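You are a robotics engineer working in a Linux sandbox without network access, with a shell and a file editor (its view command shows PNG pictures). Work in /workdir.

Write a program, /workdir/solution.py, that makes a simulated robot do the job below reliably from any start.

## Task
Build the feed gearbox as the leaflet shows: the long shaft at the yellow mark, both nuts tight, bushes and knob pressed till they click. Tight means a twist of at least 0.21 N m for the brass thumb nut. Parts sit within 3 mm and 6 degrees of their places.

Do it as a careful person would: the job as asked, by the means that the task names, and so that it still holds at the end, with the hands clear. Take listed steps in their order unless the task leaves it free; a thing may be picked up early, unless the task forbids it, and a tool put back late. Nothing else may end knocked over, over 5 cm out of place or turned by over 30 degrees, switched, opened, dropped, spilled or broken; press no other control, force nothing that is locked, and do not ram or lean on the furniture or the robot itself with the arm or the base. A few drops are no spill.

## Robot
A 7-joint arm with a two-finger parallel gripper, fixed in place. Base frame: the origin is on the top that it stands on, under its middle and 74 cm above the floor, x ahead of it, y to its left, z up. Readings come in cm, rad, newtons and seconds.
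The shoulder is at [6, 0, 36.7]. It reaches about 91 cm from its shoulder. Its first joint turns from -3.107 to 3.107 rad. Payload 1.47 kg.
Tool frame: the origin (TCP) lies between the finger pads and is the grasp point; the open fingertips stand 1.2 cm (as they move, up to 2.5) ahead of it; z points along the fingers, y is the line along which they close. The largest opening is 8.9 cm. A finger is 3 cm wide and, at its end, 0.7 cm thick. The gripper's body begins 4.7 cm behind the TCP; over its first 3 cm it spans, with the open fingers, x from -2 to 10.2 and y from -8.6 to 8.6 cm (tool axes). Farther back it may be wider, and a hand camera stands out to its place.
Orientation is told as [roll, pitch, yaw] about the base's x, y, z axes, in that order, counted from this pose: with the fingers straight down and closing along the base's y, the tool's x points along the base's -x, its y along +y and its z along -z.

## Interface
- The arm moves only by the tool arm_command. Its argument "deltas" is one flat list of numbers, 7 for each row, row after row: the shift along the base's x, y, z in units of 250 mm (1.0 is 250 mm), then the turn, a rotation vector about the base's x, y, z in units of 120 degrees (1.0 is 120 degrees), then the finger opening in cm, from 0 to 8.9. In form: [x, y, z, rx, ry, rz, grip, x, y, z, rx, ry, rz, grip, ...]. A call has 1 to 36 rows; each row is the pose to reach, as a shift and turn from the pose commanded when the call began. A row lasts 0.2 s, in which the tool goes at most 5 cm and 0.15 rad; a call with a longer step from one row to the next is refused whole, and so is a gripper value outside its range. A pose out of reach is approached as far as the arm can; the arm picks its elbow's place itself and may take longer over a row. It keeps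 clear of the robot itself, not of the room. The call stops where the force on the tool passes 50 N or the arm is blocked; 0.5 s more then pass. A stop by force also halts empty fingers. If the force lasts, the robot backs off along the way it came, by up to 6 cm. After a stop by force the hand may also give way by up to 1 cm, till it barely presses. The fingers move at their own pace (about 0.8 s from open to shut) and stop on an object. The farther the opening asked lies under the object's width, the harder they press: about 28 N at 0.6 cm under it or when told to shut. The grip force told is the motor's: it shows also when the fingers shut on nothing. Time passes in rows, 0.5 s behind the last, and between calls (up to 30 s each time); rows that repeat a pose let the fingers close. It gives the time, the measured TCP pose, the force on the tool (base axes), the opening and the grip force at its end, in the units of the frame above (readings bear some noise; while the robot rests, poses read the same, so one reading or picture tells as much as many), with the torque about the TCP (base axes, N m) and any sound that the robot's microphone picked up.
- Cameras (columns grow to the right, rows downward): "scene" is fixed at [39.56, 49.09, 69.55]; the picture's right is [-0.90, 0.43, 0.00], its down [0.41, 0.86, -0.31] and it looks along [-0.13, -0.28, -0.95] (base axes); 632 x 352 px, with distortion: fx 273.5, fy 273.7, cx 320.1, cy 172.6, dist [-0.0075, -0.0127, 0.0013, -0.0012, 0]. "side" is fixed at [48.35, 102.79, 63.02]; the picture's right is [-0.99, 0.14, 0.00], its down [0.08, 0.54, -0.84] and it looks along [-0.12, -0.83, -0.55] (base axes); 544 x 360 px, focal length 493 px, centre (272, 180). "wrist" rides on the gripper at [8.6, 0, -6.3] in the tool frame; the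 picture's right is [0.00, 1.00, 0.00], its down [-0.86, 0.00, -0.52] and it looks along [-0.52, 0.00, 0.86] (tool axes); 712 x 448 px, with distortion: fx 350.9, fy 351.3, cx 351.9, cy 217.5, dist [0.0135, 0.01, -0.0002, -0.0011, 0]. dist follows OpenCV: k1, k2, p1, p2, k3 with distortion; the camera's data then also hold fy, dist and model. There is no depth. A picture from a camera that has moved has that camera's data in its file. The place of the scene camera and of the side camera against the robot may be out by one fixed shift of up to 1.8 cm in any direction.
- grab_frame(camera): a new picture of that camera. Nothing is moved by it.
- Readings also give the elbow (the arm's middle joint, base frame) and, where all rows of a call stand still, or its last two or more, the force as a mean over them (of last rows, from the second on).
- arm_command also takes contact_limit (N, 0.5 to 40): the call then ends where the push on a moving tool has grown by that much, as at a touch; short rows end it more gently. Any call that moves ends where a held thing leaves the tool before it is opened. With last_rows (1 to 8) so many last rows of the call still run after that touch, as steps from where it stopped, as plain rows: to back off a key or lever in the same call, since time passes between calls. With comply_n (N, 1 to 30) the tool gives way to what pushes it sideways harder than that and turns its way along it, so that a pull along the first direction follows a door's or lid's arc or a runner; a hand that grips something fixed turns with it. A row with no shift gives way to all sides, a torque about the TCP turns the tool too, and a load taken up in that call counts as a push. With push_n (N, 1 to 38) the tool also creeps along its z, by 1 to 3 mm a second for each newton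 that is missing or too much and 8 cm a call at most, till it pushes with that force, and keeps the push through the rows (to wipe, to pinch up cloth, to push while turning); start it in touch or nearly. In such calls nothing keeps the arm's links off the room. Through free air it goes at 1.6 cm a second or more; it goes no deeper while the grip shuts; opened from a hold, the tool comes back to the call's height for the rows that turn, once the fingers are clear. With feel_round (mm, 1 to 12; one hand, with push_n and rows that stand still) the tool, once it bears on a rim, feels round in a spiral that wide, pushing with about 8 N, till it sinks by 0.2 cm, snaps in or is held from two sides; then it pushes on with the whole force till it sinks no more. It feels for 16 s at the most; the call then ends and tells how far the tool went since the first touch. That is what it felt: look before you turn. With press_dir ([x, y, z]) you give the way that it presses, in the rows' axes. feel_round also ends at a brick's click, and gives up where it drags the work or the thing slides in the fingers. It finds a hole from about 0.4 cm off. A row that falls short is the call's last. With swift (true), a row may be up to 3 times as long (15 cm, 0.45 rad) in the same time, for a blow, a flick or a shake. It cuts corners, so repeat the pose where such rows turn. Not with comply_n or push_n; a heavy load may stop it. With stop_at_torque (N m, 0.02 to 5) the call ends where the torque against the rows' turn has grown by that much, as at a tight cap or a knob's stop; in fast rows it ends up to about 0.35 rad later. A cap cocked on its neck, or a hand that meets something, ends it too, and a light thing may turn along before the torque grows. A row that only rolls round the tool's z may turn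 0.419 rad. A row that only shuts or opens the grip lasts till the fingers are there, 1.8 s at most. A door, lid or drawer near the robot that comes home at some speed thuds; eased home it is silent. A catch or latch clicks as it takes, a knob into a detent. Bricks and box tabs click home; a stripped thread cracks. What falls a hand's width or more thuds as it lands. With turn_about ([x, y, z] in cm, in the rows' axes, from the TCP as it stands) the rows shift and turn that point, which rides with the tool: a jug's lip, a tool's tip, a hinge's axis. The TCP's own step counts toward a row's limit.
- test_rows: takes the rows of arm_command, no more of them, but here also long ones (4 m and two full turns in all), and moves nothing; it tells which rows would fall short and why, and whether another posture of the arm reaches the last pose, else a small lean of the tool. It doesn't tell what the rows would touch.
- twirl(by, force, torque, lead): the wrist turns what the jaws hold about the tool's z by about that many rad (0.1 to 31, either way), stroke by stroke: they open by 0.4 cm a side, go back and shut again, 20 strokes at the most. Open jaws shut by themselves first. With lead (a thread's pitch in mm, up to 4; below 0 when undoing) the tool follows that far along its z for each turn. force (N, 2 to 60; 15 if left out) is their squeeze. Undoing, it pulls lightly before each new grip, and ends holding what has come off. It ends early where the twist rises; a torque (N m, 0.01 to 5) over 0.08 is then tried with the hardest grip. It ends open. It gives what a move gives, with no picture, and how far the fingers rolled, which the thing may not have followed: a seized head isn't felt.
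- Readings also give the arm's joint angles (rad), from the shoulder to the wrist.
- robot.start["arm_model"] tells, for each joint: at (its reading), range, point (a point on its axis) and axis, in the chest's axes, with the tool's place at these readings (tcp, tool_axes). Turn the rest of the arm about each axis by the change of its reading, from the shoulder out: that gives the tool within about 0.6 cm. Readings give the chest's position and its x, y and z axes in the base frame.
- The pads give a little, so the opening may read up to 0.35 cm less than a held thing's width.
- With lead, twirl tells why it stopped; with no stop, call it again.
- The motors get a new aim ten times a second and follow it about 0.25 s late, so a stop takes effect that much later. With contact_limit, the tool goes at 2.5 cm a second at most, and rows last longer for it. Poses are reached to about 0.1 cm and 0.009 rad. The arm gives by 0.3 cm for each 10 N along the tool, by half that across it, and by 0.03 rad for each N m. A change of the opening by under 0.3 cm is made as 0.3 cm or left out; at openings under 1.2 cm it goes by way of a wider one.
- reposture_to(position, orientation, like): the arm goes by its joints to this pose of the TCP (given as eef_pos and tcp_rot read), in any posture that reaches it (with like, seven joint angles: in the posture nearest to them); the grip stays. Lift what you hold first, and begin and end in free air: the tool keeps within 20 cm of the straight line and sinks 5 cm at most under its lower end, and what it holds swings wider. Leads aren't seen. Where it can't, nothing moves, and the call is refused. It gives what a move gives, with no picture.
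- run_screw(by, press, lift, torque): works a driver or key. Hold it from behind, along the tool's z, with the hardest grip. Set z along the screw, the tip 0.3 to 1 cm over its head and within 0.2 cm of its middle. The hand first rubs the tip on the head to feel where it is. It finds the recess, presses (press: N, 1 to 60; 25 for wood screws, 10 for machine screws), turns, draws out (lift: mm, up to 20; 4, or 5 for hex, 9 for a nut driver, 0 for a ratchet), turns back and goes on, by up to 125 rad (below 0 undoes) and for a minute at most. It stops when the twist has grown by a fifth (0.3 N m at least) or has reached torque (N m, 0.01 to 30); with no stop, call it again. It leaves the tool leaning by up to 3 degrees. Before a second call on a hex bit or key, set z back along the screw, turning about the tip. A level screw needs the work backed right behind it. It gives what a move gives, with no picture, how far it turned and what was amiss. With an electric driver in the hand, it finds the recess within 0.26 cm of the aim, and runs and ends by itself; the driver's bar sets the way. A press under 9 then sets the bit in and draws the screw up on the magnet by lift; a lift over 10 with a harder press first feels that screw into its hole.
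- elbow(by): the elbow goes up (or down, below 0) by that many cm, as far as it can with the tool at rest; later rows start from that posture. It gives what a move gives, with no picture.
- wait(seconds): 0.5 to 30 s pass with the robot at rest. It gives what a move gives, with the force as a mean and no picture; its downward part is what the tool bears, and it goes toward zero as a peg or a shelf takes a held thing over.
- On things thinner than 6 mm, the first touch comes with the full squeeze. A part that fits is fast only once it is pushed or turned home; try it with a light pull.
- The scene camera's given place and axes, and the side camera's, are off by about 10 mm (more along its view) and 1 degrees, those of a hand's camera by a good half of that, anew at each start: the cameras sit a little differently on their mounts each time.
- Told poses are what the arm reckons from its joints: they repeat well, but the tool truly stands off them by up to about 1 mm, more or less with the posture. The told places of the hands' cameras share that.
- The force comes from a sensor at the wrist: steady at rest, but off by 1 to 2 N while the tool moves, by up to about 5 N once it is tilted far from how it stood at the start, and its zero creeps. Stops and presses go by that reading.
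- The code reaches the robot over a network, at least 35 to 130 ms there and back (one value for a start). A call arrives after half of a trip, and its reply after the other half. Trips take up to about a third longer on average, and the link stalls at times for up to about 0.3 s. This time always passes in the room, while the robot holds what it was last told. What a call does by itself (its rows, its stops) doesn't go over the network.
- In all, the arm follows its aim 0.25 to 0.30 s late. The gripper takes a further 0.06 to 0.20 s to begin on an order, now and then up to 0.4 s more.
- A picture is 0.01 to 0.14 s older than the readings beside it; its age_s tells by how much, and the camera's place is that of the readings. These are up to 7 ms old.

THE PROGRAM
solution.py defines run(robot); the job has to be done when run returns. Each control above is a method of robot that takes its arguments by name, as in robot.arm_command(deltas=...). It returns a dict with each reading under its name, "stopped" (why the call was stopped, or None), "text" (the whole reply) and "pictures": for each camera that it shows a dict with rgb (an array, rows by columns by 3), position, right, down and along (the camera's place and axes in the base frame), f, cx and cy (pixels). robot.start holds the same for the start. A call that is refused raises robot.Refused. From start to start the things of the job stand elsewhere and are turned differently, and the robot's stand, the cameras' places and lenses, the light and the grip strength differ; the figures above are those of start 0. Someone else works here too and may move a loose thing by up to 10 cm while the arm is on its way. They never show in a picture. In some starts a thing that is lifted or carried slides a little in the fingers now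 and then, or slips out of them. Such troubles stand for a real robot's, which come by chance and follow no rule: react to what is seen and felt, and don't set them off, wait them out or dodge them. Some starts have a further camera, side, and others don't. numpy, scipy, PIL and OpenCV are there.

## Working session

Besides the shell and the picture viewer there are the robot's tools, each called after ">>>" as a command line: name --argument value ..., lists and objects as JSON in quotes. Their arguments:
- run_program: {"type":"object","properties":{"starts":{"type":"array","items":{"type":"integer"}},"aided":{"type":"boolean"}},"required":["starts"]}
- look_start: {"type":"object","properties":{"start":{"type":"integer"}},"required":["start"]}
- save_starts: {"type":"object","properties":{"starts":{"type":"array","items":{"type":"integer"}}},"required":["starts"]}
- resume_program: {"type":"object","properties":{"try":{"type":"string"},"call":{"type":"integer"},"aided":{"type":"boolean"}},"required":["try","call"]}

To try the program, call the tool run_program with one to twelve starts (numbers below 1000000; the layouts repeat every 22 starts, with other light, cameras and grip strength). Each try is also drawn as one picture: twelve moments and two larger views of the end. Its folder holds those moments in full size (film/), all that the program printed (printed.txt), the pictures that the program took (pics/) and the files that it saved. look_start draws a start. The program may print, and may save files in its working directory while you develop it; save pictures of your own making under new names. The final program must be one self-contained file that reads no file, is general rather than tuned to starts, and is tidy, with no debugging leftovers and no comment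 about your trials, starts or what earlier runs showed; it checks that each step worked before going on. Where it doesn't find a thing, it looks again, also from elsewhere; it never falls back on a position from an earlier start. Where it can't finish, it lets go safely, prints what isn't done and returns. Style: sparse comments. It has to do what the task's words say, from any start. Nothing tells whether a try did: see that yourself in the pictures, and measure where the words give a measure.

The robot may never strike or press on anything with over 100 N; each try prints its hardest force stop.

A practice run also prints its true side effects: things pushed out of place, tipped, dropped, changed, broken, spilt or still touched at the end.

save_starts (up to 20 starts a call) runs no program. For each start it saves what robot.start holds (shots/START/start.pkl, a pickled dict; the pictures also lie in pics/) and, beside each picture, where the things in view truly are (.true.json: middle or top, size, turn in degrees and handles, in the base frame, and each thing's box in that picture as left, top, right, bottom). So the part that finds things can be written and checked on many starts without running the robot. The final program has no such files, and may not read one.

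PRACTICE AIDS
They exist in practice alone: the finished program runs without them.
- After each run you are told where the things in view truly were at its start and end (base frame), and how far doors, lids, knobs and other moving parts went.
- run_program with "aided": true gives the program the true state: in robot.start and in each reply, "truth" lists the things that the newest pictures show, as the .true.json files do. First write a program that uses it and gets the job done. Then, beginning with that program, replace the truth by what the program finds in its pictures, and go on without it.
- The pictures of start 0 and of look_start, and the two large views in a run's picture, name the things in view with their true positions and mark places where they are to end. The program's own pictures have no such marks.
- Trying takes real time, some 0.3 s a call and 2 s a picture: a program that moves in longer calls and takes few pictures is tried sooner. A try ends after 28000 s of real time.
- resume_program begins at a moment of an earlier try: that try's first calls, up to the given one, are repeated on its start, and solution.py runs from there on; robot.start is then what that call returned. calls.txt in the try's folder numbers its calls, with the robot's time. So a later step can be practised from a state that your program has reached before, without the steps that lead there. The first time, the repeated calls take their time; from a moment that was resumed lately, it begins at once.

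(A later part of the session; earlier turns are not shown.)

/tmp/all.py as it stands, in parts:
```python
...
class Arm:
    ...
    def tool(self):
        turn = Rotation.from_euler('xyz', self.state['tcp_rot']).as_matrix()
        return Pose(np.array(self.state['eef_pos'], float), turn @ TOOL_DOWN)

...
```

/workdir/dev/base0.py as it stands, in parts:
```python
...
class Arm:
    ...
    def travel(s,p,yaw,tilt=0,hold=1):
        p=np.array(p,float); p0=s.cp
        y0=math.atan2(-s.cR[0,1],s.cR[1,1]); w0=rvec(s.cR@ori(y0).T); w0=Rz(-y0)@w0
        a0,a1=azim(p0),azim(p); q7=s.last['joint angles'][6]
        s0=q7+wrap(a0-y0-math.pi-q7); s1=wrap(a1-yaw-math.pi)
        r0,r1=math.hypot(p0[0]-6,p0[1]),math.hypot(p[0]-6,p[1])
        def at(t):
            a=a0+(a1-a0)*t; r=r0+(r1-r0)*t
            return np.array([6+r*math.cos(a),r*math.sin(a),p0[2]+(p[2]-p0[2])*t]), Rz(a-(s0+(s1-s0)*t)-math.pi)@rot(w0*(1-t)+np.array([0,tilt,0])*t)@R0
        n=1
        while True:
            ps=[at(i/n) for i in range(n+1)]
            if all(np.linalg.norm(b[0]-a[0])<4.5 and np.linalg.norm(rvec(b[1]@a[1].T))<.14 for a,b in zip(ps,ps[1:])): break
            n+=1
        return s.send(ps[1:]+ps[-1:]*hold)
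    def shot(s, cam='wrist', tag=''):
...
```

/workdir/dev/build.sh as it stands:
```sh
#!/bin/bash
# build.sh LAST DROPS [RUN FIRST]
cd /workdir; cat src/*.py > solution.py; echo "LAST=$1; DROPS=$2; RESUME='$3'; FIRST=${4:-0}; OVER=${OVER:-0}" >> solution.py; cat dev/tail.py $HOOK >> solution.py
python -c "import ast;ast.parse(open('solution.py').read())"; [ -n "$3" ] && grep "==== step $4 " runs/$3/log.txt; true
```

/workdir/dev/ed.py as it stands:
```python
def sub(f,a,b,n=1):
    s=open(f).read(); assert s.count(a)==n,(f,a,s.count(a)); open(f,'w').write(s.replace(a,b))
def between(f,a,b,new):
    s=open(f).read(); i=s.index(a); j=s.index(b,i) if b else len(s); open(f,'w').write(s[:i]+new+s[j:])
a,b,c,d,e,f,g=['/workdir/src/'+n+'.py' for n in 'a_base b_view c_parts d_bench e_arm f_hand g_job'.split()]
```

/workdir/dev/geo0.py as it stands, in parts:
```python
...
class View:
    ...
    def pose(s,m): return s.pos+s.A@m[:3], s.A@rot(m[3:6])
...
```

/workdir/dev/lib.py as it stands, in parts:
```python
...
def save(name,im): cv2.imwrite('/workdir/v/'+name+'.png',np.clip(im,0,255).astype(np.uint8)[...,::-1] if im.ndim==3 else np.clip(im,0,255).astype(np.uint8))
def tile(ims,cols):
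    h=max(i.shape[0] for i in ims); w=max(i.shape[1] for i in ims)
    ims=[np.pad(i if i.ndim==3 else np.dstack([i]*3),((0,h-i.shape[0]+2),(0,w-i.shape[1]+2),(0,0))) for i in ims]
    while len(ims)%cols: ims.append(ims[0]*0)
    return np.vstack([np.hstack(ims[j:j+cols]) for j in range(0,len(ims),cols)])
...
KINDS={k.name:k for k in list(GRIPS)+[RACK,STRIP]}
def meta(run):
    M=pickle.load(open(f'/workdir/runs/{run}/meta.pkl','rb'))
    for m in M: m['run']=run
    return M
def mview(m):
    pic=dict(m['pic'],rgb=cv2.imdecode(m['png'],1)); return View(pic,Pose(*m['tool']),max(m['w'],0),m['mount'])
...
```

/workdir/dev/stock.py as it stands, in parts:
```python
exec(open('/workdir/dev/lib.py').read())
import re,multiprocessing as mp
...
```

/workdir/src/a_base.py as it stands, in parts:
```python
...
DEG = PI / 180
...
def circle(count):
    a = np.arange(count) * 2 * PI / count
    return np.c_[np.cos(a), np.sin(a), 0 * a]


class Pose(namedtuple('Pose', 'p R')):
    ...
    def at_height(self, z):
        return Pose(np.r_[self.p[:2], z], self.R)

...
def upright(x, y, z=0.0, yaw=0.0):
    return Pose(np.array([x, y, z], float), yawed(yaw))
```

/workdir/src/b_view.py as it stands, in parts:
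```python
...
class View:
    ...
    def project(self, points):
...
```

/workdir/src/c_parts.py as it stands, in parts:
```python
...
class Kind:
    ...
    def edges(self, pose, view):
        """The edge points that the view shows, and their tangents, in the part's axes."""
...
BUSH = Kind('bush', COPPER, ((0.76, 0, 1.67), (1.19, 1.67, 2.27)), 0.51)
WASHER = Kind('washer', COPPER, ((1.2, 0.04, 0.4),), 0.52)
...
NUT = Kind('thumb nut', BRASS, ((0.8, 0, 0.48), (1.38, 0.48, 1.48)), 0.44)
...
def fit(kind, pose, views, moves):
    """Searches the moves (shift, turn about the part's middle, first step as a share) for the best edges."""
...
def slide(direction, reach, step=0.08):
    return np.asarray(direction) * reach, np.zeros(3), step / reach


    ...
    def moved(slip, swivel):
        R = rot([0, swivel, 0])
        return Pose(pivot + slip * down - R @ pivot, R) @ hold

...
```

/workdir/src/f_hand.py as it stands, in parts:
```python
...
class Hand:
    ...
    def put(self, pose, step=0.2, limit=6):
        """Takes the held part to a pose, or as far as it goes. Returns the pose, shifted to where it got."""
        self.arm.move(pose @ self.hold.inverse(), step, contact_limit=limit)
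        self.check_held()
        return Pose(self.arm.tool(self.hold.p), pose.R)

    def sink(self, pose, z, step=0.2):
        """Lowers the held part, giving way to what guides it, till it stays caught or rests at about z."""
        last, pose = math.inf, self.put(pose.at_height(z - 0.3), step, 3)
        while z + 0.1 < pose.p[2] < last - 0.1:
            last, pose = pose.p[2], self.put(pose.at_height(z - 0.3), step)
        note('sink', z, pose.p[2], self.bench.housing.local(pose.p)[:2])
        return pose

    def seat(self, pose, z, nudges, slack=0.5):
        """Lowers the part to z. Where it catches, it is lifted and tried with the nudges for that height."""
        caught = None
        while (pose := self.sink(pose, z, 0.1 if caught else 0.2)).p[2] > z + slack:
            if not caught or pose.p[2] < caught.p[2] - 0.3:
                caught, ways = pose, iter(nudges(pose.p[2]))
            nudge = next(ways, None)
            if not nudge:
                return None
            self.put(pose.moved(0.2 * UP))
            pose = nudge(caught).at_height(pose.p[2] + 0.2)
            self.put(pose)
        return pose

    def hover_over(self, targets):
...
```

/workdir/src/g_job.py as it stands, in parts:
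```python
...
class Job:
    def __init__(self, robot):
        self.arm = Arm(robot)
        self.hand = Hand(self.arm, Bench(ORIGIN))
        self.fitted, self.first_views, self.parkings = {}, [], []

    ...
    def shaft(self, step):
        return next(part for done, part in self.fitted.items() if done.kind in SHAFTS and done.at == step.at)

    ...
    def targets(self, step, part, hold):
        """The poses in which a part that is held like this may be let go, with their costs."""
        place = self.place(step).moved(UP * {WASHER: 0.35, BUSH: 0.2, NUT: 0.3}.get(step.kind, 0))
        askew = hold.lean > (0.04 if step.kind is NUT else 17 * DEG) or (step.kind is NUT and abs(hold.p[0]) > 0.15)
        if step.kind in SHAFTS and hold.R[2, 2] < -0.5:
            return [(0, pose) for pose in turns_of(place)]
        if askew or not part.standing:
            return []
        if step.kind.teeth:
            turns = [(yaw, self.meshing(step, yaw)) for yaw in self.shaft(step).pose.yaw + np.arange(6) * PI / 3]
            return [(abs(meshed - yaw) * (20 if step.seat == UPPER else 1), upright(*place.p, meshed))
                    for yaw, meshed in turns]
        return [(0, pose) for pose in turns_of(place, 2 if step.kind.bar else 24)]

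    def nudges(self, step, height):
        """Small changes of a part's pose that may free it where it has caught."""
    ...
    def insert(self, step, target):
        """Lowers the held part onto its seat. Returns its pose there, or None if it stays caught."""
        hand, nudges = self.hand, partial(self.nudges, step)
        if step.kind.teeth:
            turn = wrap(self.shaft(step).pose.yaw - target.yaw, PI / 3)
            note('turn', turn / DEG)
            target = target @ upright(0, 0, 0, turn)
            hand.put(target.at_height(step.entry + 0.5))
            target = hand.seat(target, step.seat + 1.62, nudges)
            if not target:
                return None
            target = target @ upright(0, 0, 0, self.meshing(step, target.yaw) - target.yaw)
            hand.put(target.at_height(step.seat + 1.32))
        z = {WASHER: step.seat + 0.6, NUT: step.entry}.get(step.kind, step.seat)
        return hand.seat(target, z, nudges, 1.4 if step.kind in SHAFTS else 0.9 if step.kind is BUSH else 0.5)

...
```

```bash
cd /workdir; cat dev/lib.py; cat > dev/b1.py <<'EOF'
exec(open('/workdir/dev/lib.py').read())
M=meta(sys.argv[1]); ims=[]
for i in map(int,sys.argv[2:]):
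    v=mview(M[i]); pose=Pose(*M[i]['pose']); c=v.project(pose(0,0,1)).astype(int)
    im=np.ascontiguousarray(255*(v.rgb/255)**.7)
    k=4; r=55
    crop=cv2.resize(im[c[1]-r:c[1]+r,c[0]-r:c[0]+r],None,fx=k,fy=k,interpolation=cv2.INTER_CUBIC)
    pts,_=BUSH.edges(pose,v)
    for p in (v.project(pose(pts))-c+r+0.5)*k-0.5: cv2.circle(crop,tuple(np.int32(p)),1,(0,255,0),-1)
    cv2.putText(crop,str(i),(2,16),0,.6,(255,255,0),2); ims.append(crop)
save('show',tile(ims,3))
EOF
python dev/b1.py 026_start76 15 18 33 48 63 72
```

```text
import glob,pickle,sys,time
exec(''.join(open(f).read() for f in sorted(glob.glob('/workdir/src/*.py'))))
S=[1,2,4,6,7,8,13,14,15,16,18,19]
def load(s,mount=None):
    sh=pickle.load(open(f'/workdir/runs/007_start{s}/shots.pkl','rb'))
    return [View(x['pic'],Pose(x['p'],x['R']),x['w'],np.zeros(6) if mount is None else mount) for x in sh],sh
def truth(sh):
    T={}
    for x in sh:
        for t in x.get('truth',[]): T[(t['name'],tuple(t['centre']))]=t
    return list(T.values())
def save(name,im): cv2.imwrite('/workdir/v/'+name+'.png',np.clip(im,0,255).astype(np.uint8)[...,::-1] if im.ndim==3 else np.clip(im,0,255).astype(np.uint8))
def tile(ims,cols):
    h=max(i.shape[0] for i in ims); w=max(i.shape[1] for i in ims)
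    ims=[np.pad(i if i.ndim==3 else np.dstack([i]*3),((0,h-i.shape[0]+2),(0,w-i.shape[1]+2),(0,0))) for i in ims]
    while len(ims)%cols: ims.append(ims[0]*0)
    return np.vstack([np.hstack(ims[j:j+cols]) for j in range(0,len(ims),cols)])
def loadcal(s):
    m,p,y=pickle.load(open('/workdir/dev/cal.pkl','rb'))[s]
    V,sh=load(s,m); return V,sh,upright(p[0],p[1],0,y)
M0=np.array([0.3994,0.404,0.7947,-0.0063,0.0003,-0.006])
def loadrun(path,m=M0):
    sh=pickle.load(open(f'/workdir/runs/{path}/shots.pkl','rb'))
    return [View(x['pic'],Pose(x['p'],x['R']),x['w'],m) for x in sh]
def ortho(w,pose,hx,hy,z,k=60,gamma=.7,grid=True):
    u,v=np.meshgrid(np.arange(-hx*k,hx*k+1)/k,np.arange(hy*k,-hy*k-1,-1)/k)
    im=255*(np.clip(w.sample(w.rgb,w.project(pose(np.dstack([u,v,0*u+z])))),0,255)/255)**gamma
    im=np.ascontiguousarray(im)
    if grid:
        for x in np.arange(-int(hx),hx+.01,.5):
            for y in np.arange(-int(hy),hy+.01,.5): cv2.circle(im,(int(round((x+hx)*k)),int(round((hy-y)*k))),1 if (x%1 or y%1) else 2,(0,255,255),-1)
    return im
def vert(w,p,hx,z0,z1,k=60,gamma=.7):
    d=w.camera.p-np.r_[p[:2],0]; s=np.array([-d[1],d[0],0])/math.hypot(*d[:2])
    u,v=np.meshgrid(np.arange(-hx*k,hx*k+1)/k,np.arange(z1*k,z0*k-1,-1)/k)
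    P=np.r_[p[:2],0]+u[...,None]*s+v[...,None]*UP
    im=np.ascontiguousarray(255*(np.clip(w.sample(w.rgb,w.project(P)),0,255)/255)**gamma)
    for x in np.arange(-int(hx),hx+.01,.5):
        for y in np.arange(math.ceil(z0),z1+.01,.5): cv2.circle(im,(int(round((x+hx)*k)),int(round((z1-y)*k))),1 if (x%1 or y%1) else 2,(0,255,255),-1)
    return im

KINDS={k.name:k for k in list(GRIPS)+[RACK,STRIP]}
def meta(run):
    M=pickle.load(open(f'/workdir/runs/{run}/meta.pkl','rb'))
    for m in M: m['run']=run
    return M
def mview(m):
    pic=dict(m['pic'],rgb=cv2.imdecode(m['png'],1)); return View(pic,Pose(*m['tool']),max(m['w'],0),m['mount'])
def crop(v,p,half=70,k=2,kind=None,pose=None):
    c=v.project(np.array(p,float)); M=np.array([[k,0,k*(half-c[0])],[0,k,k*(half-c[1])]],float)
    im=np.ascontiguousarray(255*(np.clip(cv2.warpAffine(v.rgb,M,(2*half*k,2*half*k),flags=cv2.INTER_CUBIC),0,255)/255)**.7)
    if kind:
        for q in v.project(pose(kind.edges(pose,v)[0])): cv2.circle(im,tuple(int(round(x*16)) for x in k*(q-c+half)),12,(0,255,0),-1,cv2.LINE_8,4)
    return im

VERBOSE=[False]
def note(*a):
    if VERBOSE[0]: print('  ',*[np.round(x,2).tolist() if isinstance(x,(np.ndarray,float)) else x for x in a])
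def tag(*a): pass
class Up(pickle.Unpickler):
    def persistent_load(s,i): return KINDS[i[1]] if i[0]=='k' else s.robot if i[0]=='r' else globals()[i[1]]
def state(run,i,robot=None):
    u=Up(open(f'/workdir/runs/{run}/state{i}.pkl','rb')); u.robot=robot; return u.load()[0]
```

View /workdir/v/show.png

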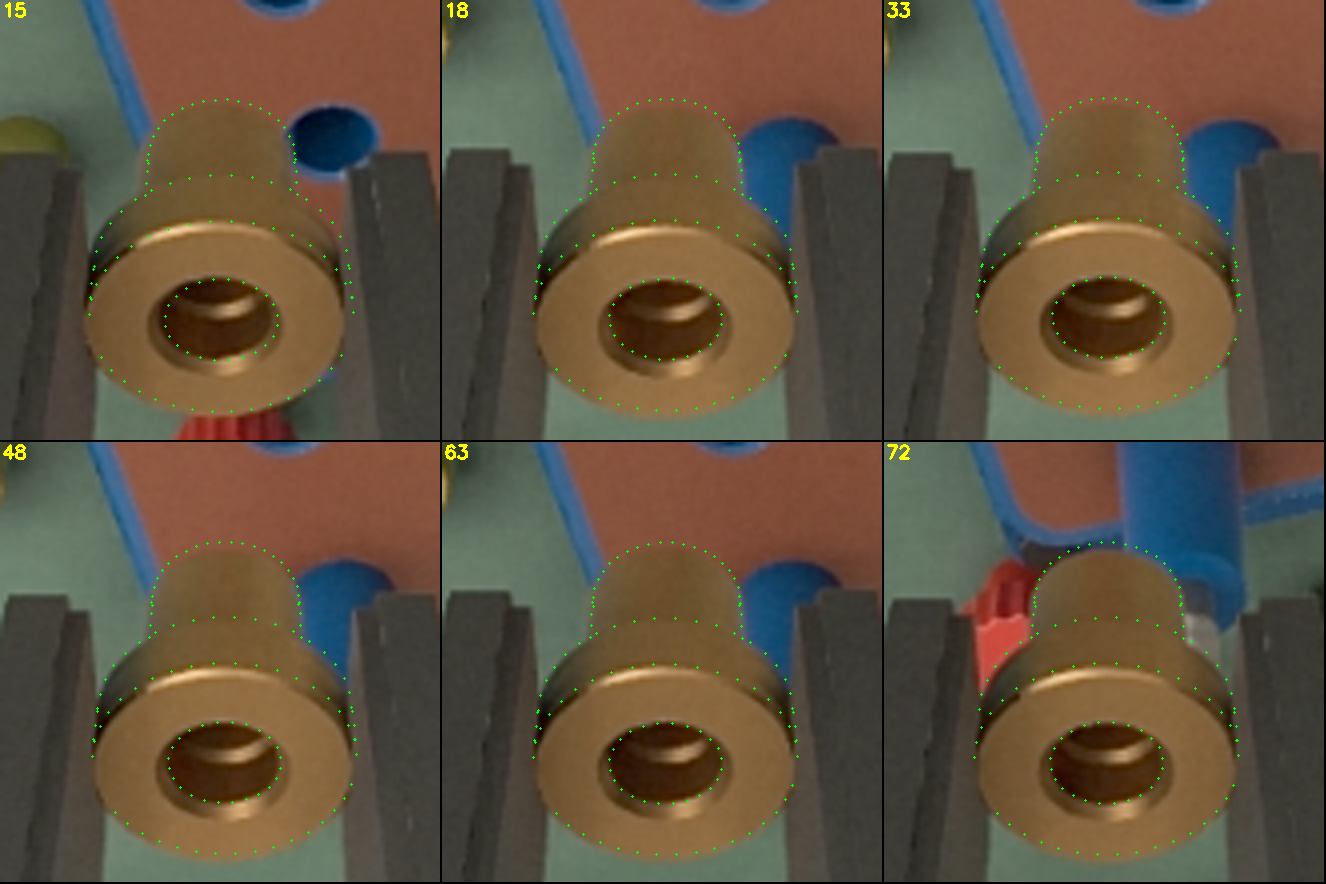

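```bash
cd /workdir; cat > dev/b2.py <<'EOF'
exec(open('/workdir/dev/lib.py').read())
import re,collections
R=collections.defaultdict(list)
for run in sys.argv[1:]:
    run=run.split('/')[-1]
    try: M=meta(run)
    except Exception: continue
    L=open(f'/workdir/runs/{run}/log.txt').read().split('\n')
    c=[l for l in L if 'calibrated' in l]
    if not c: continue
    n=[float(x) for x in re.findall(r'-?\d+\.\d+',c[-1])]; h=upright(n[6],n[7],0,n[9]*DEG)
    for i,m in enumerate(M):
        if m['tag']=='held':
            kind=KINDS[m['kind']]; v=mview(m); pose=Pose(*m['pose'])
            if abs(v.tool.R[2,2])<0.9: continue
            p,s=fit(kind,pose,[v],[slide(v.tool.R[:,0],0.2,0.04),slide(v.tool.R[:,1],0.16,0.04)]); d=(p.p-pose.p)@v.tool.R
            k=next(j for j,l in enumerate(L) if l.endswith(f'look {i}') and l.startswith('#'))
            S=[]
            for l in L[k:]:
                if '====' in l or 'TROUBLE' in l or 'parked' in l: break
                if ' sink ' in l: S.append([float(x) for x in re.findall(r'-?\d+\.\d+',l)])
            if not S or S[-1][1]>S[-1][0]+0.5: continue
            at=min((A,B,C,8.5,-8.5),key=lambda a:abs(a-S[-1][2]))
            e=(h.R@[S[-1][2]-at,S[-1][3],0])@v.tool.R
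            R[kind.name].append((d[0],d[1],e[0],e[1],len(S)))
for k,r in R.items():
    r=np.array(r); print(f'{k:12}',len(r),'seen',np.median(r[:,:2],0).round(3),r[:,:2].std(0).round(3),'seated',np.median(r[:,2:4],0).round(3),r[:,2:4].std(0).round(3),'corr',np.corrcoef(r[:,0],r[:,2])[0,1].round(2),'sinks',r[:,4].mean().round(2))
EOF
python dev/b2.py runs/026_* runs/023_* runs/022_*
```

```text
bush         54 seen [-0.011  0.001] [0.03  0.048] seated [ 0.039 -0.004] [0.036 0.039] corr -0.05 sinks 1.33
long shaft   18 seen [-0.003 -0.02 ] [0.051 0.043] seated [ 0.003 -0.003] [0.029 0.033] corr -0.31 sinks 1.0
short shaft  31 seen [0.007 0.008] [0.078 0.046] seated [ 0.022 -0.001] [0.094 0.032] corr -0.68 sinks 1.29
small gear   33 seen [ 0.008 -0.005] [0.064 0.042] seated [0.021 0.   ] [0.03  0.032] corr 0.05 sinks 2.15
large gear   32 seen [-0.011 -0.008] [0.078 0.039] seated [ 0. -0.] [0.04  0.034] corr -0.53 sinks 2.19
spacer       36 seen [-0.015  0.001] [0.055 0.056] seated [0.032 0.   ] [0.032 0.03 ] corr -0.35 sinks 1.0
washer       45 seen [ 0.005 -0.005] [0.055 0.045] seated [ 0.001 -0.005] [0.023 0.025] corr 0.08 sinks 1.0
bridge       15 seen [0.025 0.028] [0.033 0.028] seated [ 0.059 -0.007] [0.03  0.027] corr -0.52 sinks 1.0
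thumb nut    28 seen [-0.024  0.015] [0.048 0.043] seated [0.02  0.001] [0.061 0.046] corr -0.44 sinks 1.0
knob         13 seen [-0.008  0.03 ] [0.069 0.039] seated [-0.001  0.01 ] [0.095 0.039] corr -0.86 sinks 1.62
```

```bash
cd /workdir; rm -rf old/src7; cp -r src old/src7; cat > /tmp/e1.py <<'EOF'
exec(open('/workdir/dev/ed.py').read())
sub(f,'''    def sink(self, pose, z, step=0.2):''','''    def sink(self, pose, z, step=0.2, limit=6):''')
sub(f,'''self.put(pose.at_height(z - 0.3), step)
''','''self.put(pose.at_height(z - 0.3), step, limit)
''')
sub(f,'''    def seat(self, pose, z, nudges, slack=0.5):''','''    def seat(self, pose, z, nudges, slack=0.5, gently=False):''')
sub(f,'''        while (pose := self.sink(pose, z, 0.1 if caught else 0.2)).p[2] > z + slack:
''','''        while True:
            pose = self.sink(pose, z, 0.04, 3) if gently else self.sink(pose, z, 0.1 if caught else 0.2)
            if pose.p[2] <= z + slack:
                return pose
''')
sub(f,'''            self.put(pose)
        return pose
''','''            self.put(pose)
''')
sub(g,'''        z = {WASHER: step.seat + 0.6, NUT''','''        if step.kind is BUSH:
            # A firm push on the bore's rim would swivel the bush between the pads.
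            target = hand.seat(hand.put(target.at_height(step.entry + 0.25)), step.entry - 0.6, nudges, 0.25, True)
            if not target:
                return None
        z = {WASHER: step.seat + 0.6, NUT''')
EOF
python /tmp/e1.py; dev/build.sh 3 0 026_start76 1
```

```text
==== step 1 bush after call 75 wall 23:39:27
```

>>> resume_program --try "026_start76" --call 75

```text
start 76: the program ran to its end; ended at 511 s after 223 calls; force stops 0; side effects: none; picture: runs/027_start76/film.png
truly, at the start (base frame, cm): long gear shaft middle [62.2, 33.2, 5.1], turned -135.0 degrees; shaft washer middle [32.5, 3.5, 2.1], turned -135.0 degrees; short gear shaft middle [65.6, 36.6, 4.0], turned -135.0 degrees; shaft washer middle [28.6, -0.3, 2.1], turned -135.0 degrees; short gear shaft middle [58.8, 29.9, 4.0], turned -135.0 degrees; shaft washer middle [24.7, -4.2, 2.1], turned -135.0 degrees; small gear middle [20.2, 19.6, 0.8], turned -126.0 degrees; large gear middle [18.8, 5.6, 0.8], turned -116.0 degrees; small gear middle [51.2, 24.9, 0.8], turned -81.0 degrees; large gear middle [29.4, 8.8, 0.8], turned 37.0 degrees; gear spacer middle [38.1, 46.4, 0.8], turned -117.0 degrees; gear spacer middle [31.9, 23.8, 0.8], turned -26.0 degrees; gear bridge middle [32.2, 30.1, 0.5], turned -135.0 degrees; flanged bush middle [75.6, 43.0, 1.2], turned -34.0 degrees; flanged bush middle [44.0, 36.6, 1.2], turned 29.0 degrees; flanged bush middle [53.5, 39.5, 1.2], turned -104.0 degrees
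truly, at the end (base frame, cm): long gear shaft middle [62.2, 33.2, 5.1], turned -135.0 degrees; shaft washer middle [32.5, 3.5, 2.1], turned -135.0 degrees; short gear shaft middle [65.6, 36.6, 4.0], turned -135.0 degrees; shaft washer middle [28.6, -0.3, 2.1], turned -135.0 degrees; short gear shaft middle [58.8, 29.9, 4.0], turned -135.0 degrees; shaft washer middle [24.7, -4.2, 2.1], turned -135.0 degrees; small gear middle [20.2, 19.6, 0.8], turned -126.0 degrees; large gear middle [18.8, 5.6, 0.8], turned -116.0 degrees; small gear middle [51.2, 24.9, 0.8], turned -81.0 degrees; large gear middle [29.4, 8.8, 0.8], turned 37.0 degrees; gear spacer middle [38.1, 46.4, 0.8], turned -117.0 degrees; gear spacer middle [31.9, 23.8, 0.8], turned -26.0 degrees; gear bridge middle [32.2, 30.1, 0.5], turned -135.0 degrees; flanged bush middle [37.1, 19.5, 2.2], turned -39.0 degrees; flanged bush middle [42.8, 25.1, 2.2], turned 19.0 degrees; flanged bush middle [39.9, 22.3, 2.2], turned -118.0 degrees
done
cpu 24 MB 319
```

```bash
cd /workdir; grep -vE "^#[0-9]+ (repo|look)" runs/027_start76/log.txt | grep -E "contact_limit': 3|sink|TROUBLE|====|park" | cut -c1-170 | head -80
```

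```text
==== step 1 bush after call 75 wall 00:39:37
#94 arm_ {'contact_limit': 3} t166 p[39.88, 22.26, 6.71] yaw-149.8 F[0.0, 0.4, 0.2] Tz-0.01 w2.4 q stopped in row 9: TOUCH
#95 arm_ {'contact_limit': 3} t168 p[39.88, 22.26, 6.71] yaw-149.8 F[0.0, 0.3, 0.2] Tz-0.01 w2.4 q stopped in row 4: TOUCH
   sink 2.00 2.59 [-0.013, -0.002]
#98 arm_ {'contact_limit': 3} t173 p[40.04, 22.35, 6.65] yaw-150.3 F[0.2, -0.3, 0.0] Tz-0.01 w2.4 q stopped in row 11: TOUCH
#99 arm_ {'contact_limit': 3} t174 p[40.03, 22.34, 6.64] yaw-150.3 F[0.1, -0.4, -0.1] Tz0.0 w2.4 q stopped in row 4: TOUCH
   sink 2.00 2.52 [0.142, -0.049]
#102 arm_ {'contact_limit': 3} t178 p[39.79, 22.16, 6.71] yaw-150.0 F[0.0, 0.2, 0.4] Tz0.0 w2.4 q stopped in row 7: TOUCH
#103 arm_ {'contact_limit': 3} t180 p[39.79, 22.16, 6.71] yaw-149.9 F[0.2, 0.0, 0.4] Tz0.0 w2.4 q stopped in row 4: TOUCH
   sink 2.00 2.59 [-0.166, 0.017]
#106 arm_ {'contact_limit': 3} t186 p[40.01, 22.27, 6.49] yaw-150.0 F[0.3, 0.9, -1.0] Tz0.0 w2.4 q stopped in row 13: TOUCH
#107 arm_ {'contact_limit': 3} t187 p[40.02, 22.27, 6.45] yaw-150.0 F[0.0, 1.3, -1.2] Tz0.0 w2.4 q stopped in row 5: TOUCH
   sink 2.00 2.33 [0.109, -0.081]
#110 arm_ {'contact_limit': 3} t191 p[39.82, 22.31, 6.75] yaw-149.9 F[-0.1, 0.0, 0.1] Tz0.0 w2.4 q stopped in row 3: TOUCH
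#111 arm_ {'contact_limit': 3} t192 p[39.82, 22.31, 6.75] yaw-149.9 F[0.1, -0.1, 0.1] Tz0.0 w2.4 q stopped in row 4: TOUCH
   sink 2.00 2.63 [-0.057, 0.082]
#114 arm_ {'contact_limit': 3} t196 p[39.95, 22.12, 6.74] yaw-150.3 F[0.0, 0.3, 0.2] Tz0.0 w2.4 q stopped in row 8: TOUCH
#115 arm_ {'contact_limit': 3} t198 p[39.95, 22.12, 6.74] yaw-150.3 F[0.1, -0.1, 0.3] Tz0.0 w2.4 q stopped in row 4: TOUCH
   sink 2.00 2.62 [-0.046, -0.138]
#118 arm_ {'contact_limit': 3} t202 p[39.81, 22.32, 6.71] yaw-149.8 F[0.0, -0.1, 0.1] Tz-0.01 w2.4 q stopped in row 8: TOUCH
#119 arm_ {'contact_limit': 3} t204 p[39.73, 22.31, 6.72] yaw-149.8 F[0.0, 0.2, 0.8] Tz0.0 w2.4 q stopped in row 7: TOUCH
   sink 2.00 2.60 [-0.101, 0.174]
#122 arm_ {'contact_limit': 3} t210 p[40.11, 22.38, 6.68] yaw-149.8 F[-0.2, 0.0, 0.0] Tz0.0 w2.4 q stopped in row 9: TOUCH
#123 arm_ {'contact_limit': 3} t211 p[40.1, 22.37, 6.67] yaw-149.8 F[-0.3, -0.2, -0.1] Tz-0.01 w2.4 q stopped in row 4: TOUCH
   sink 2.00 2.55 [0.207, -0.097]
#126 arm_ {'contact_limit': 3} t216 p[39.7, 22.15, 6.73] yaw-150.3 F[-0.2, 0.1, 0.1] Tz0.0 w2.4 q stopped in row 8: TOUCH
#127 arm_ {'contact_limit': 3} t217 p[39.7, 22.15, 6.73] yaw-150.3 F[0.0, 0.1, -0.1] Tz-0.01 w2.4 q stopped in row 4: TOUCH
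   sink 2.00 2.61 [-0.21, 0.062]
#130 arm_ {'contact_limit': 3} t222 p[40.15, 22.19, 6.74] yaw-150.3 F[0.1, 0.1, -0.1] Tz-0.01 w2.4 q stopped in row 7: TOUCH
#131 arm_ {'contact_limit': 3} t223 p[40.15, 22.18, 6.74] yaw-150.3 F[0.0, -0.1, 0.2] Tz0.0 w2.4 q stopped in row 3: TOUCH
   sink 2.00 2.62 [0.13, -0.235]
#134 arm_ {'contact_limit': 3} t228 p[40.01, 22.58, 6.7] yaw-149.8 F[-0.2, 0.1, 0.1] Tz-0.01 w2.4 q stopped in row 9: TOUCH
#135 arm_ {'contact_limit': 3} t229 p[40.01, 22.58, 6.7] yaw-149.8 F[-0.3, 0.1, 0.2] Tz-0.01 w2.4 q stopped in row 4: TOUCH
   sink 2.00 2.58 [0.268, 0.138]
#138 arm_ {'contact_limit': 3} t234 p[39.79, 22.0, 6.72] yaw-149.8 F[0.1, -0.1, -0.1] Tz-0.01 w2.4 q stopped in row 8: TOUCH
#139 arm_ {'contact_limit': 3} t235 p[39.79, 22.0, 6.72] yaw-149.8 F[0.0, 0.1, 0.1] Tz-0.01 w2.4 q stopped in row 4: TOUCH
   sink 2.00 2.60 [-0.253, -0.107]
#142 arm_ {'contact_limit': 3} t240 p[39.61, 22.29, 6.71] yaw-150.3 F[0.1, 0.1, -0.2] Tz-0.01 w2.4 q stopped in row 8: TOUCH
#143 arm_ {'contact_limit': 3} t241 p[39.6, 22.28, 6.71] yaw-150.3 F[0.0, 0.2, -0.1] Tz-0.01 w2.4 q stopped in row 4: TOUCH
   sink 2.00 2.59 [-0.188, 0.225]
   TROUBLE the bush does not go into its place
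#147 arm_ {'contact_limit': 3} t255 p[44.9, 39.99, 4.11] yaw-134.2 F[0.2, 0.4, 0.2] Tz0.0 w2.4 q stopped in row 8: TOUCH
   sink 0.00 -0.01 [16.06, 9.0]
   parked bush 0.00 0.11
#208 arm_ {'contact_limit': 3} t351 p[39.88, 22.26, 6.76] yaw-150.0 F[0.0, 0.2, 0.2] Tz0.01 w2.4 q stopped in row 10: TOUCH
#209 arm_ {'contact_limit': 3} t352 p[39.89, 22.27, 6.76] yaw-150.0 F[0.1, 0.0, 0.5] Tz0.0 w2.4 q stopped in row 5: TOUCH
   sink 2.00 2.58 [0.045, 0.021]
#212 arm_ {'contact_limit': 3} t357 p[39.98, 22.34, 6.69] yaw-150.0 F[0.7, -0.5, -1.0] Tz0.01 w2.4 q stopped in row 10: TOUCH
#213 arm_ {'contact_limit': 3} t362 p[39.98, 22.31, 5.86] yaw-150.0 F[0.0, -0.1, -0.8] Tz0.01 w2.4 q 
   sink 2.00 1.68 [0.135, -0.023]
#214 arm_ {'contact_limit': 3} t364 p[40.02, 22.3, 5.29] yaw-150.0 F[-0.3, 0.1, 0.4] Tz0.01 w2.4 q stopped in row 6: TOUCH
   sink 1.05 1.11 [0.156, -0.058]
#221 arm_ {'contact_limit': 3} t377 p[39.86, 22.3, 5.86] yaw-135.1 F[0.0, -0.1, 0.1] Tz0.01 w0.0 q stopped in row 9: TOUCH
==== step 2 bush after call 225 wall 00:45:18
#241 arm_ {'contact_limit': 3} t414 p[44.43, 39.5, 4.18] yaw-134.1 F[0.6, 0.0, -0.7] Tz0.05 w2.4 q stopped in row 8: TOUCH
   sink 0.00 0.01 [16.09, 9.0]
   parked bush 0.00 32.03
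#276 arm_ {'contact_limit': 3} t474 p[37.11, 19.45, 6.66] yaw-149.7 F[0.9, 0.1, 0.3] Tz0.02 w2.4 q stopped in row 13: TOUCH
#277 arm_ {'contact_limit': 3} t475 p[37.12, 19.45, 6.65] yaw-149.7 F[0.7, -0.1, -0.1] Tz0.02 w2.4 q stopped in row 4: TOUCH
   sink 2.00 2.52 [-3.92, -0.02]
#280 arm_ {'contact_limit': 3} t484 p[37.2, 19.47, 5.87] yaw-150.3 F[-0.1, -0.2, -0.8] Tz0.02 w2.4 q 
   sink 2.00 1.74 [-3.88, -0.05]
#281 arm_ {'contact_limit': 3} t485 p[37.21, 19.49, 5.22] yaw-150.3 F[-0.3, -0.3, 0.6] Tz0.02 w2.4 q stopped in row 6: TOUCH
   sink 1.05 1.09 [-3.86, -0.04]
#288 arm_ {'contact_limit': 3} t499 p[36.99, 19.52, 5.86] yaw-134.9 F[0.1, 0.1, 0.1] Tz0.01 w0.0 q stopped in row 9: TOUCH
==== step 3 long shaft after call 292 wall 00:47:29
```

```bash
cd /workdir; cp old/src7/f_hand.py old/src7/g_job.py src/; cat > /tmp/e1.py <<'EOF'
exec(open('/workdir/dev/ed.py').read())
sub(f,'''    def sink(self, pose, z, step=0.2):''','''    def sink(self, pose, z, step=0.2, limit=6):''')
sub(f,'''self.put(pose.at_height(z - 0.3), step)
''','''self.put(pose.at_height(z - 0.3), step, limit)
''')
sub(f,'''    def seat(self, pose, z, nudges, slack=0.5):''','''    def feel_for_hole(self, poses, rim):
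        """Touches down too lightly to swivel the held part, at one pose after another. Ends where it sank deepest."""
        touches = []
        for pose in poses:
            touches.append(self.sink(self.put(pose.at_height(rim + 0.25)), rim - 0.4, 0.04, 3))
            if touches[-1].p[2] < rim - 0.2:
                return touches[-1]
            self.put(touches[-1].at_height(rim + 0.25))
        return self.put(min(touches, key=lambda pose: pose.p[2]).at_height(rim + 0.25))

    def seat(self, pose, z, nudges, slack=0.5):''')
sub(g,'''        z = {WASHER: step.seat + 0.6, NUT''','''        if step.kind is BUSH:
            target = target.moved(self.bore_error)
            target = hand.feel_for_hole([target] + [nudge(target) for nudge in nudges(step.entry)[:6]], step.entry)
        z = {WASHER: step.seat + 0.6, NUT''')
sub(g,'''        if step.kind.teeth:
            self.shaft(step).pose =''','''        if step.kind is BUSH:
            self.bore_error = (pose.p - part.pose.p) * [1, 1, 0]
        if step.kind.teeth:
            self.shaft(step).pose =''')
sub(g,'''self.fitted, self.first_views, self.parkings = {}, [], []''','''self.fitted, self.first_views, self.parkings, self.bore_error = {}, [], [], np.zeros(3)''')
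EOF
python /tmp/e1.py; echo "Job.bore_error = np.zeros(3)" >> dev/tail.py; dev/build.sh 3 0 026_start76 1
```

```text
==== step 1 bush after call 75 wall 23:39:27
```

>>> resume_program --try "026_start76" --call 75

```text
start 76: the program ran to its end; ended at 325 s after 104 calls; force stops 0; side effects: none; picture: runs/028_start76/film.png
truly, at the start (base frame, cm): long gear shaft middle [62.2, 33.2, 5.1], turned -135.0 degrees; shaft washer middle [32.5, 3.5, 2.1], turned -135.0 degrees; short gear shaft middle [65.6, 36.6, 4.0], turned -135.0 degrees; shaft washer middle [28.6, -0.3, 2.1], turned -135.0 degrees; short gear shaft middle [58.8, 29.9, 4.0], turned -135.0 degrees; shaft washer middle [24.7, -4.2, 2.1], turned -135.0 degrees; small gear middle [20.2, 19.6, 0.8], turned -126.0 degrees; large gear middle [18.8, 5.6, 0.8], turned -116.0 degrees; small gear middle [51.2, 24.9, 0.8], turned -81.0 degrees; large gear middle [29.4, 8.8, 0.8], turned 37.0 degrees; gear spacer middle [38.1, 46.4, 0.8], turned -117.0 degrees; gear spacer middle [31.9, 23.8, 0.8], turned -26.0 degrees; gear bridge middle [32.2, 30.1, 0.5], turned -135.0 degrees; flanged bush middle [75.6, 43.0, 1.2], turned -34.0 degrees; flanged bush middle [44.0, 36.6, 1.2], turned 29.0 degrees; flanged bush middle [53.5, 39.5, 1.2], turned -104.0 degrees
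truly, at the end (base frame, cm): long gear shaft middle [62.2, 33.2, 5.1], turned -135.0 degrees; shaft washer middle [32.5, 3.5, 2.1], turned -135.0 degrees; short gear shaft middle [65.6, 36.6, 4.0], turned -135.0 degrees; shaft washer middle [28.6, -0.3, 2.1], turned -135.0 degrees; short gear shaft middle [58.8, 29.9, 4.0], turned -135.0 degrees; shaft washer middle [24.7, -4.2, 2.1], turned -135.0 degrees; small gear middle [20.2, 19.6, 0.8], turned -126.0 degrees; large gear middle [18.8, 5.6, 0.8], turned -116.0 degrees; small gear middle [51.2, 24.9, 0.8], turned -81.0 degrees; large gear middle [29.4, 8.8, 0.8], turned 37.0 degrees; gear spacer middle [38.1, 46.4, 0.8], turned -117.0 degrees; gear spacer middle [31.9, 23.8, 0.8], turned -26.0 degrees; gear bridge middle [32.2, 30.1, 0.5], turned -135.0 degrees; flanged bush middle [37.1, 19.5, 2.2], turned -39.0 degrees; flanged bush middle [42.8, 25.1, 2.2], turned 19.0 degrees; flanged bush middle [39.9, 22.3, 2.2], turned -114.0 degrees
done
cpu 19 MB 278
```

```bash
cd /workdir; grep -vE "^#[0-9]+ (repo|look)" runs/028_start76/log.txt | grep -E "contact_limit': 3|sink|TROUBLE|====|park" | cut -c1-170 | head -80
```

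```text
==== step 1 bush after call 75 wall 00:49:22
#94 arm_ {'contact_limit': 3} t165 p[39.88, 22.24, 6.7] yaw-150.0 F[0.2, 0.1, 0.2] Tz0.0 w2.4 q stopped in row 9: TOUCH
#95 arm_ {'contact_limit': 3} t166 p[39.88, 22.24, 6.7] yaw-150.0 F[0.2, 0.1, 0.2] Tz-0.01 w2.4 q stopped in row 4: TOUCH
   sink 2.20 2.58 [-0.009, -0.009]
#98 arm_ {'contact_limit': 3} t174 p[40.0, 22.28, 5.97] yaw-150.0 F[-0.1, 0.3, -0.3] Tz0.0 w2.4 q 
   sink 2.20 1.85 [0.104, -0.066]
#99 arm_ {'contact_limit': 3} t176 p[40.04, 22.31, 5.23] yaw-150.0 F[-0.1, -0.2, 0.4] Tz0.0 w2.4 q stopped in row 6: TOUCH
   sink 1.05 1.11 [0.157, -0.074]
#106 arm_ {'contact_limit': 3} t190 p[39.84, 22.29, 5.85] yaw-135.0 F[0.1, 0.2, 0.3] Tz0.0 w0.0 q stopped in row 9: TOUCH
==== step 2 bush after call 110 wall 00:51:00
#126 arm_ {'contact_limit': 3} t227 p[44.47, 39.51, 4.2] yaw-134.5 F[0.6, -0.2, -0.6] Tz0.03 w2.4 q stopped in row 8: TOUCH
   sink 0.00 -0.02 [16.1, 9.0]
   parked bush 0.00 31.80
#161 arm_ {'contact_limit': 3} t297 p[37.22, 19.45, 6.06] yaw-150.1 F[-0.1, 0.2, -0.5] Tz0.0 w2.4 q 
   sink 2.20 1.87 [-3.89, -0.07]
#162 arm_ {'contact_limit': 3} t299 p[37.23, 19.46, 5.31] yaw-150.1 F[-0.4, -0.2, 0.4] Tz0.0 w2.4 q stopped in row 6: TOUCH
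   sink 1.05 1.12 [-3.88, -0.07]
#169 arm_ {'contact_limit': 3} t312 p[37.02, 19.49, 5.85] yaw-135.1 F[0.0, 0.1, 0.2] Tz0.0 w0.0 q stopped in row 9: TOUCH
==== step 3 long shaft after call 173 wall 00:54:31
```

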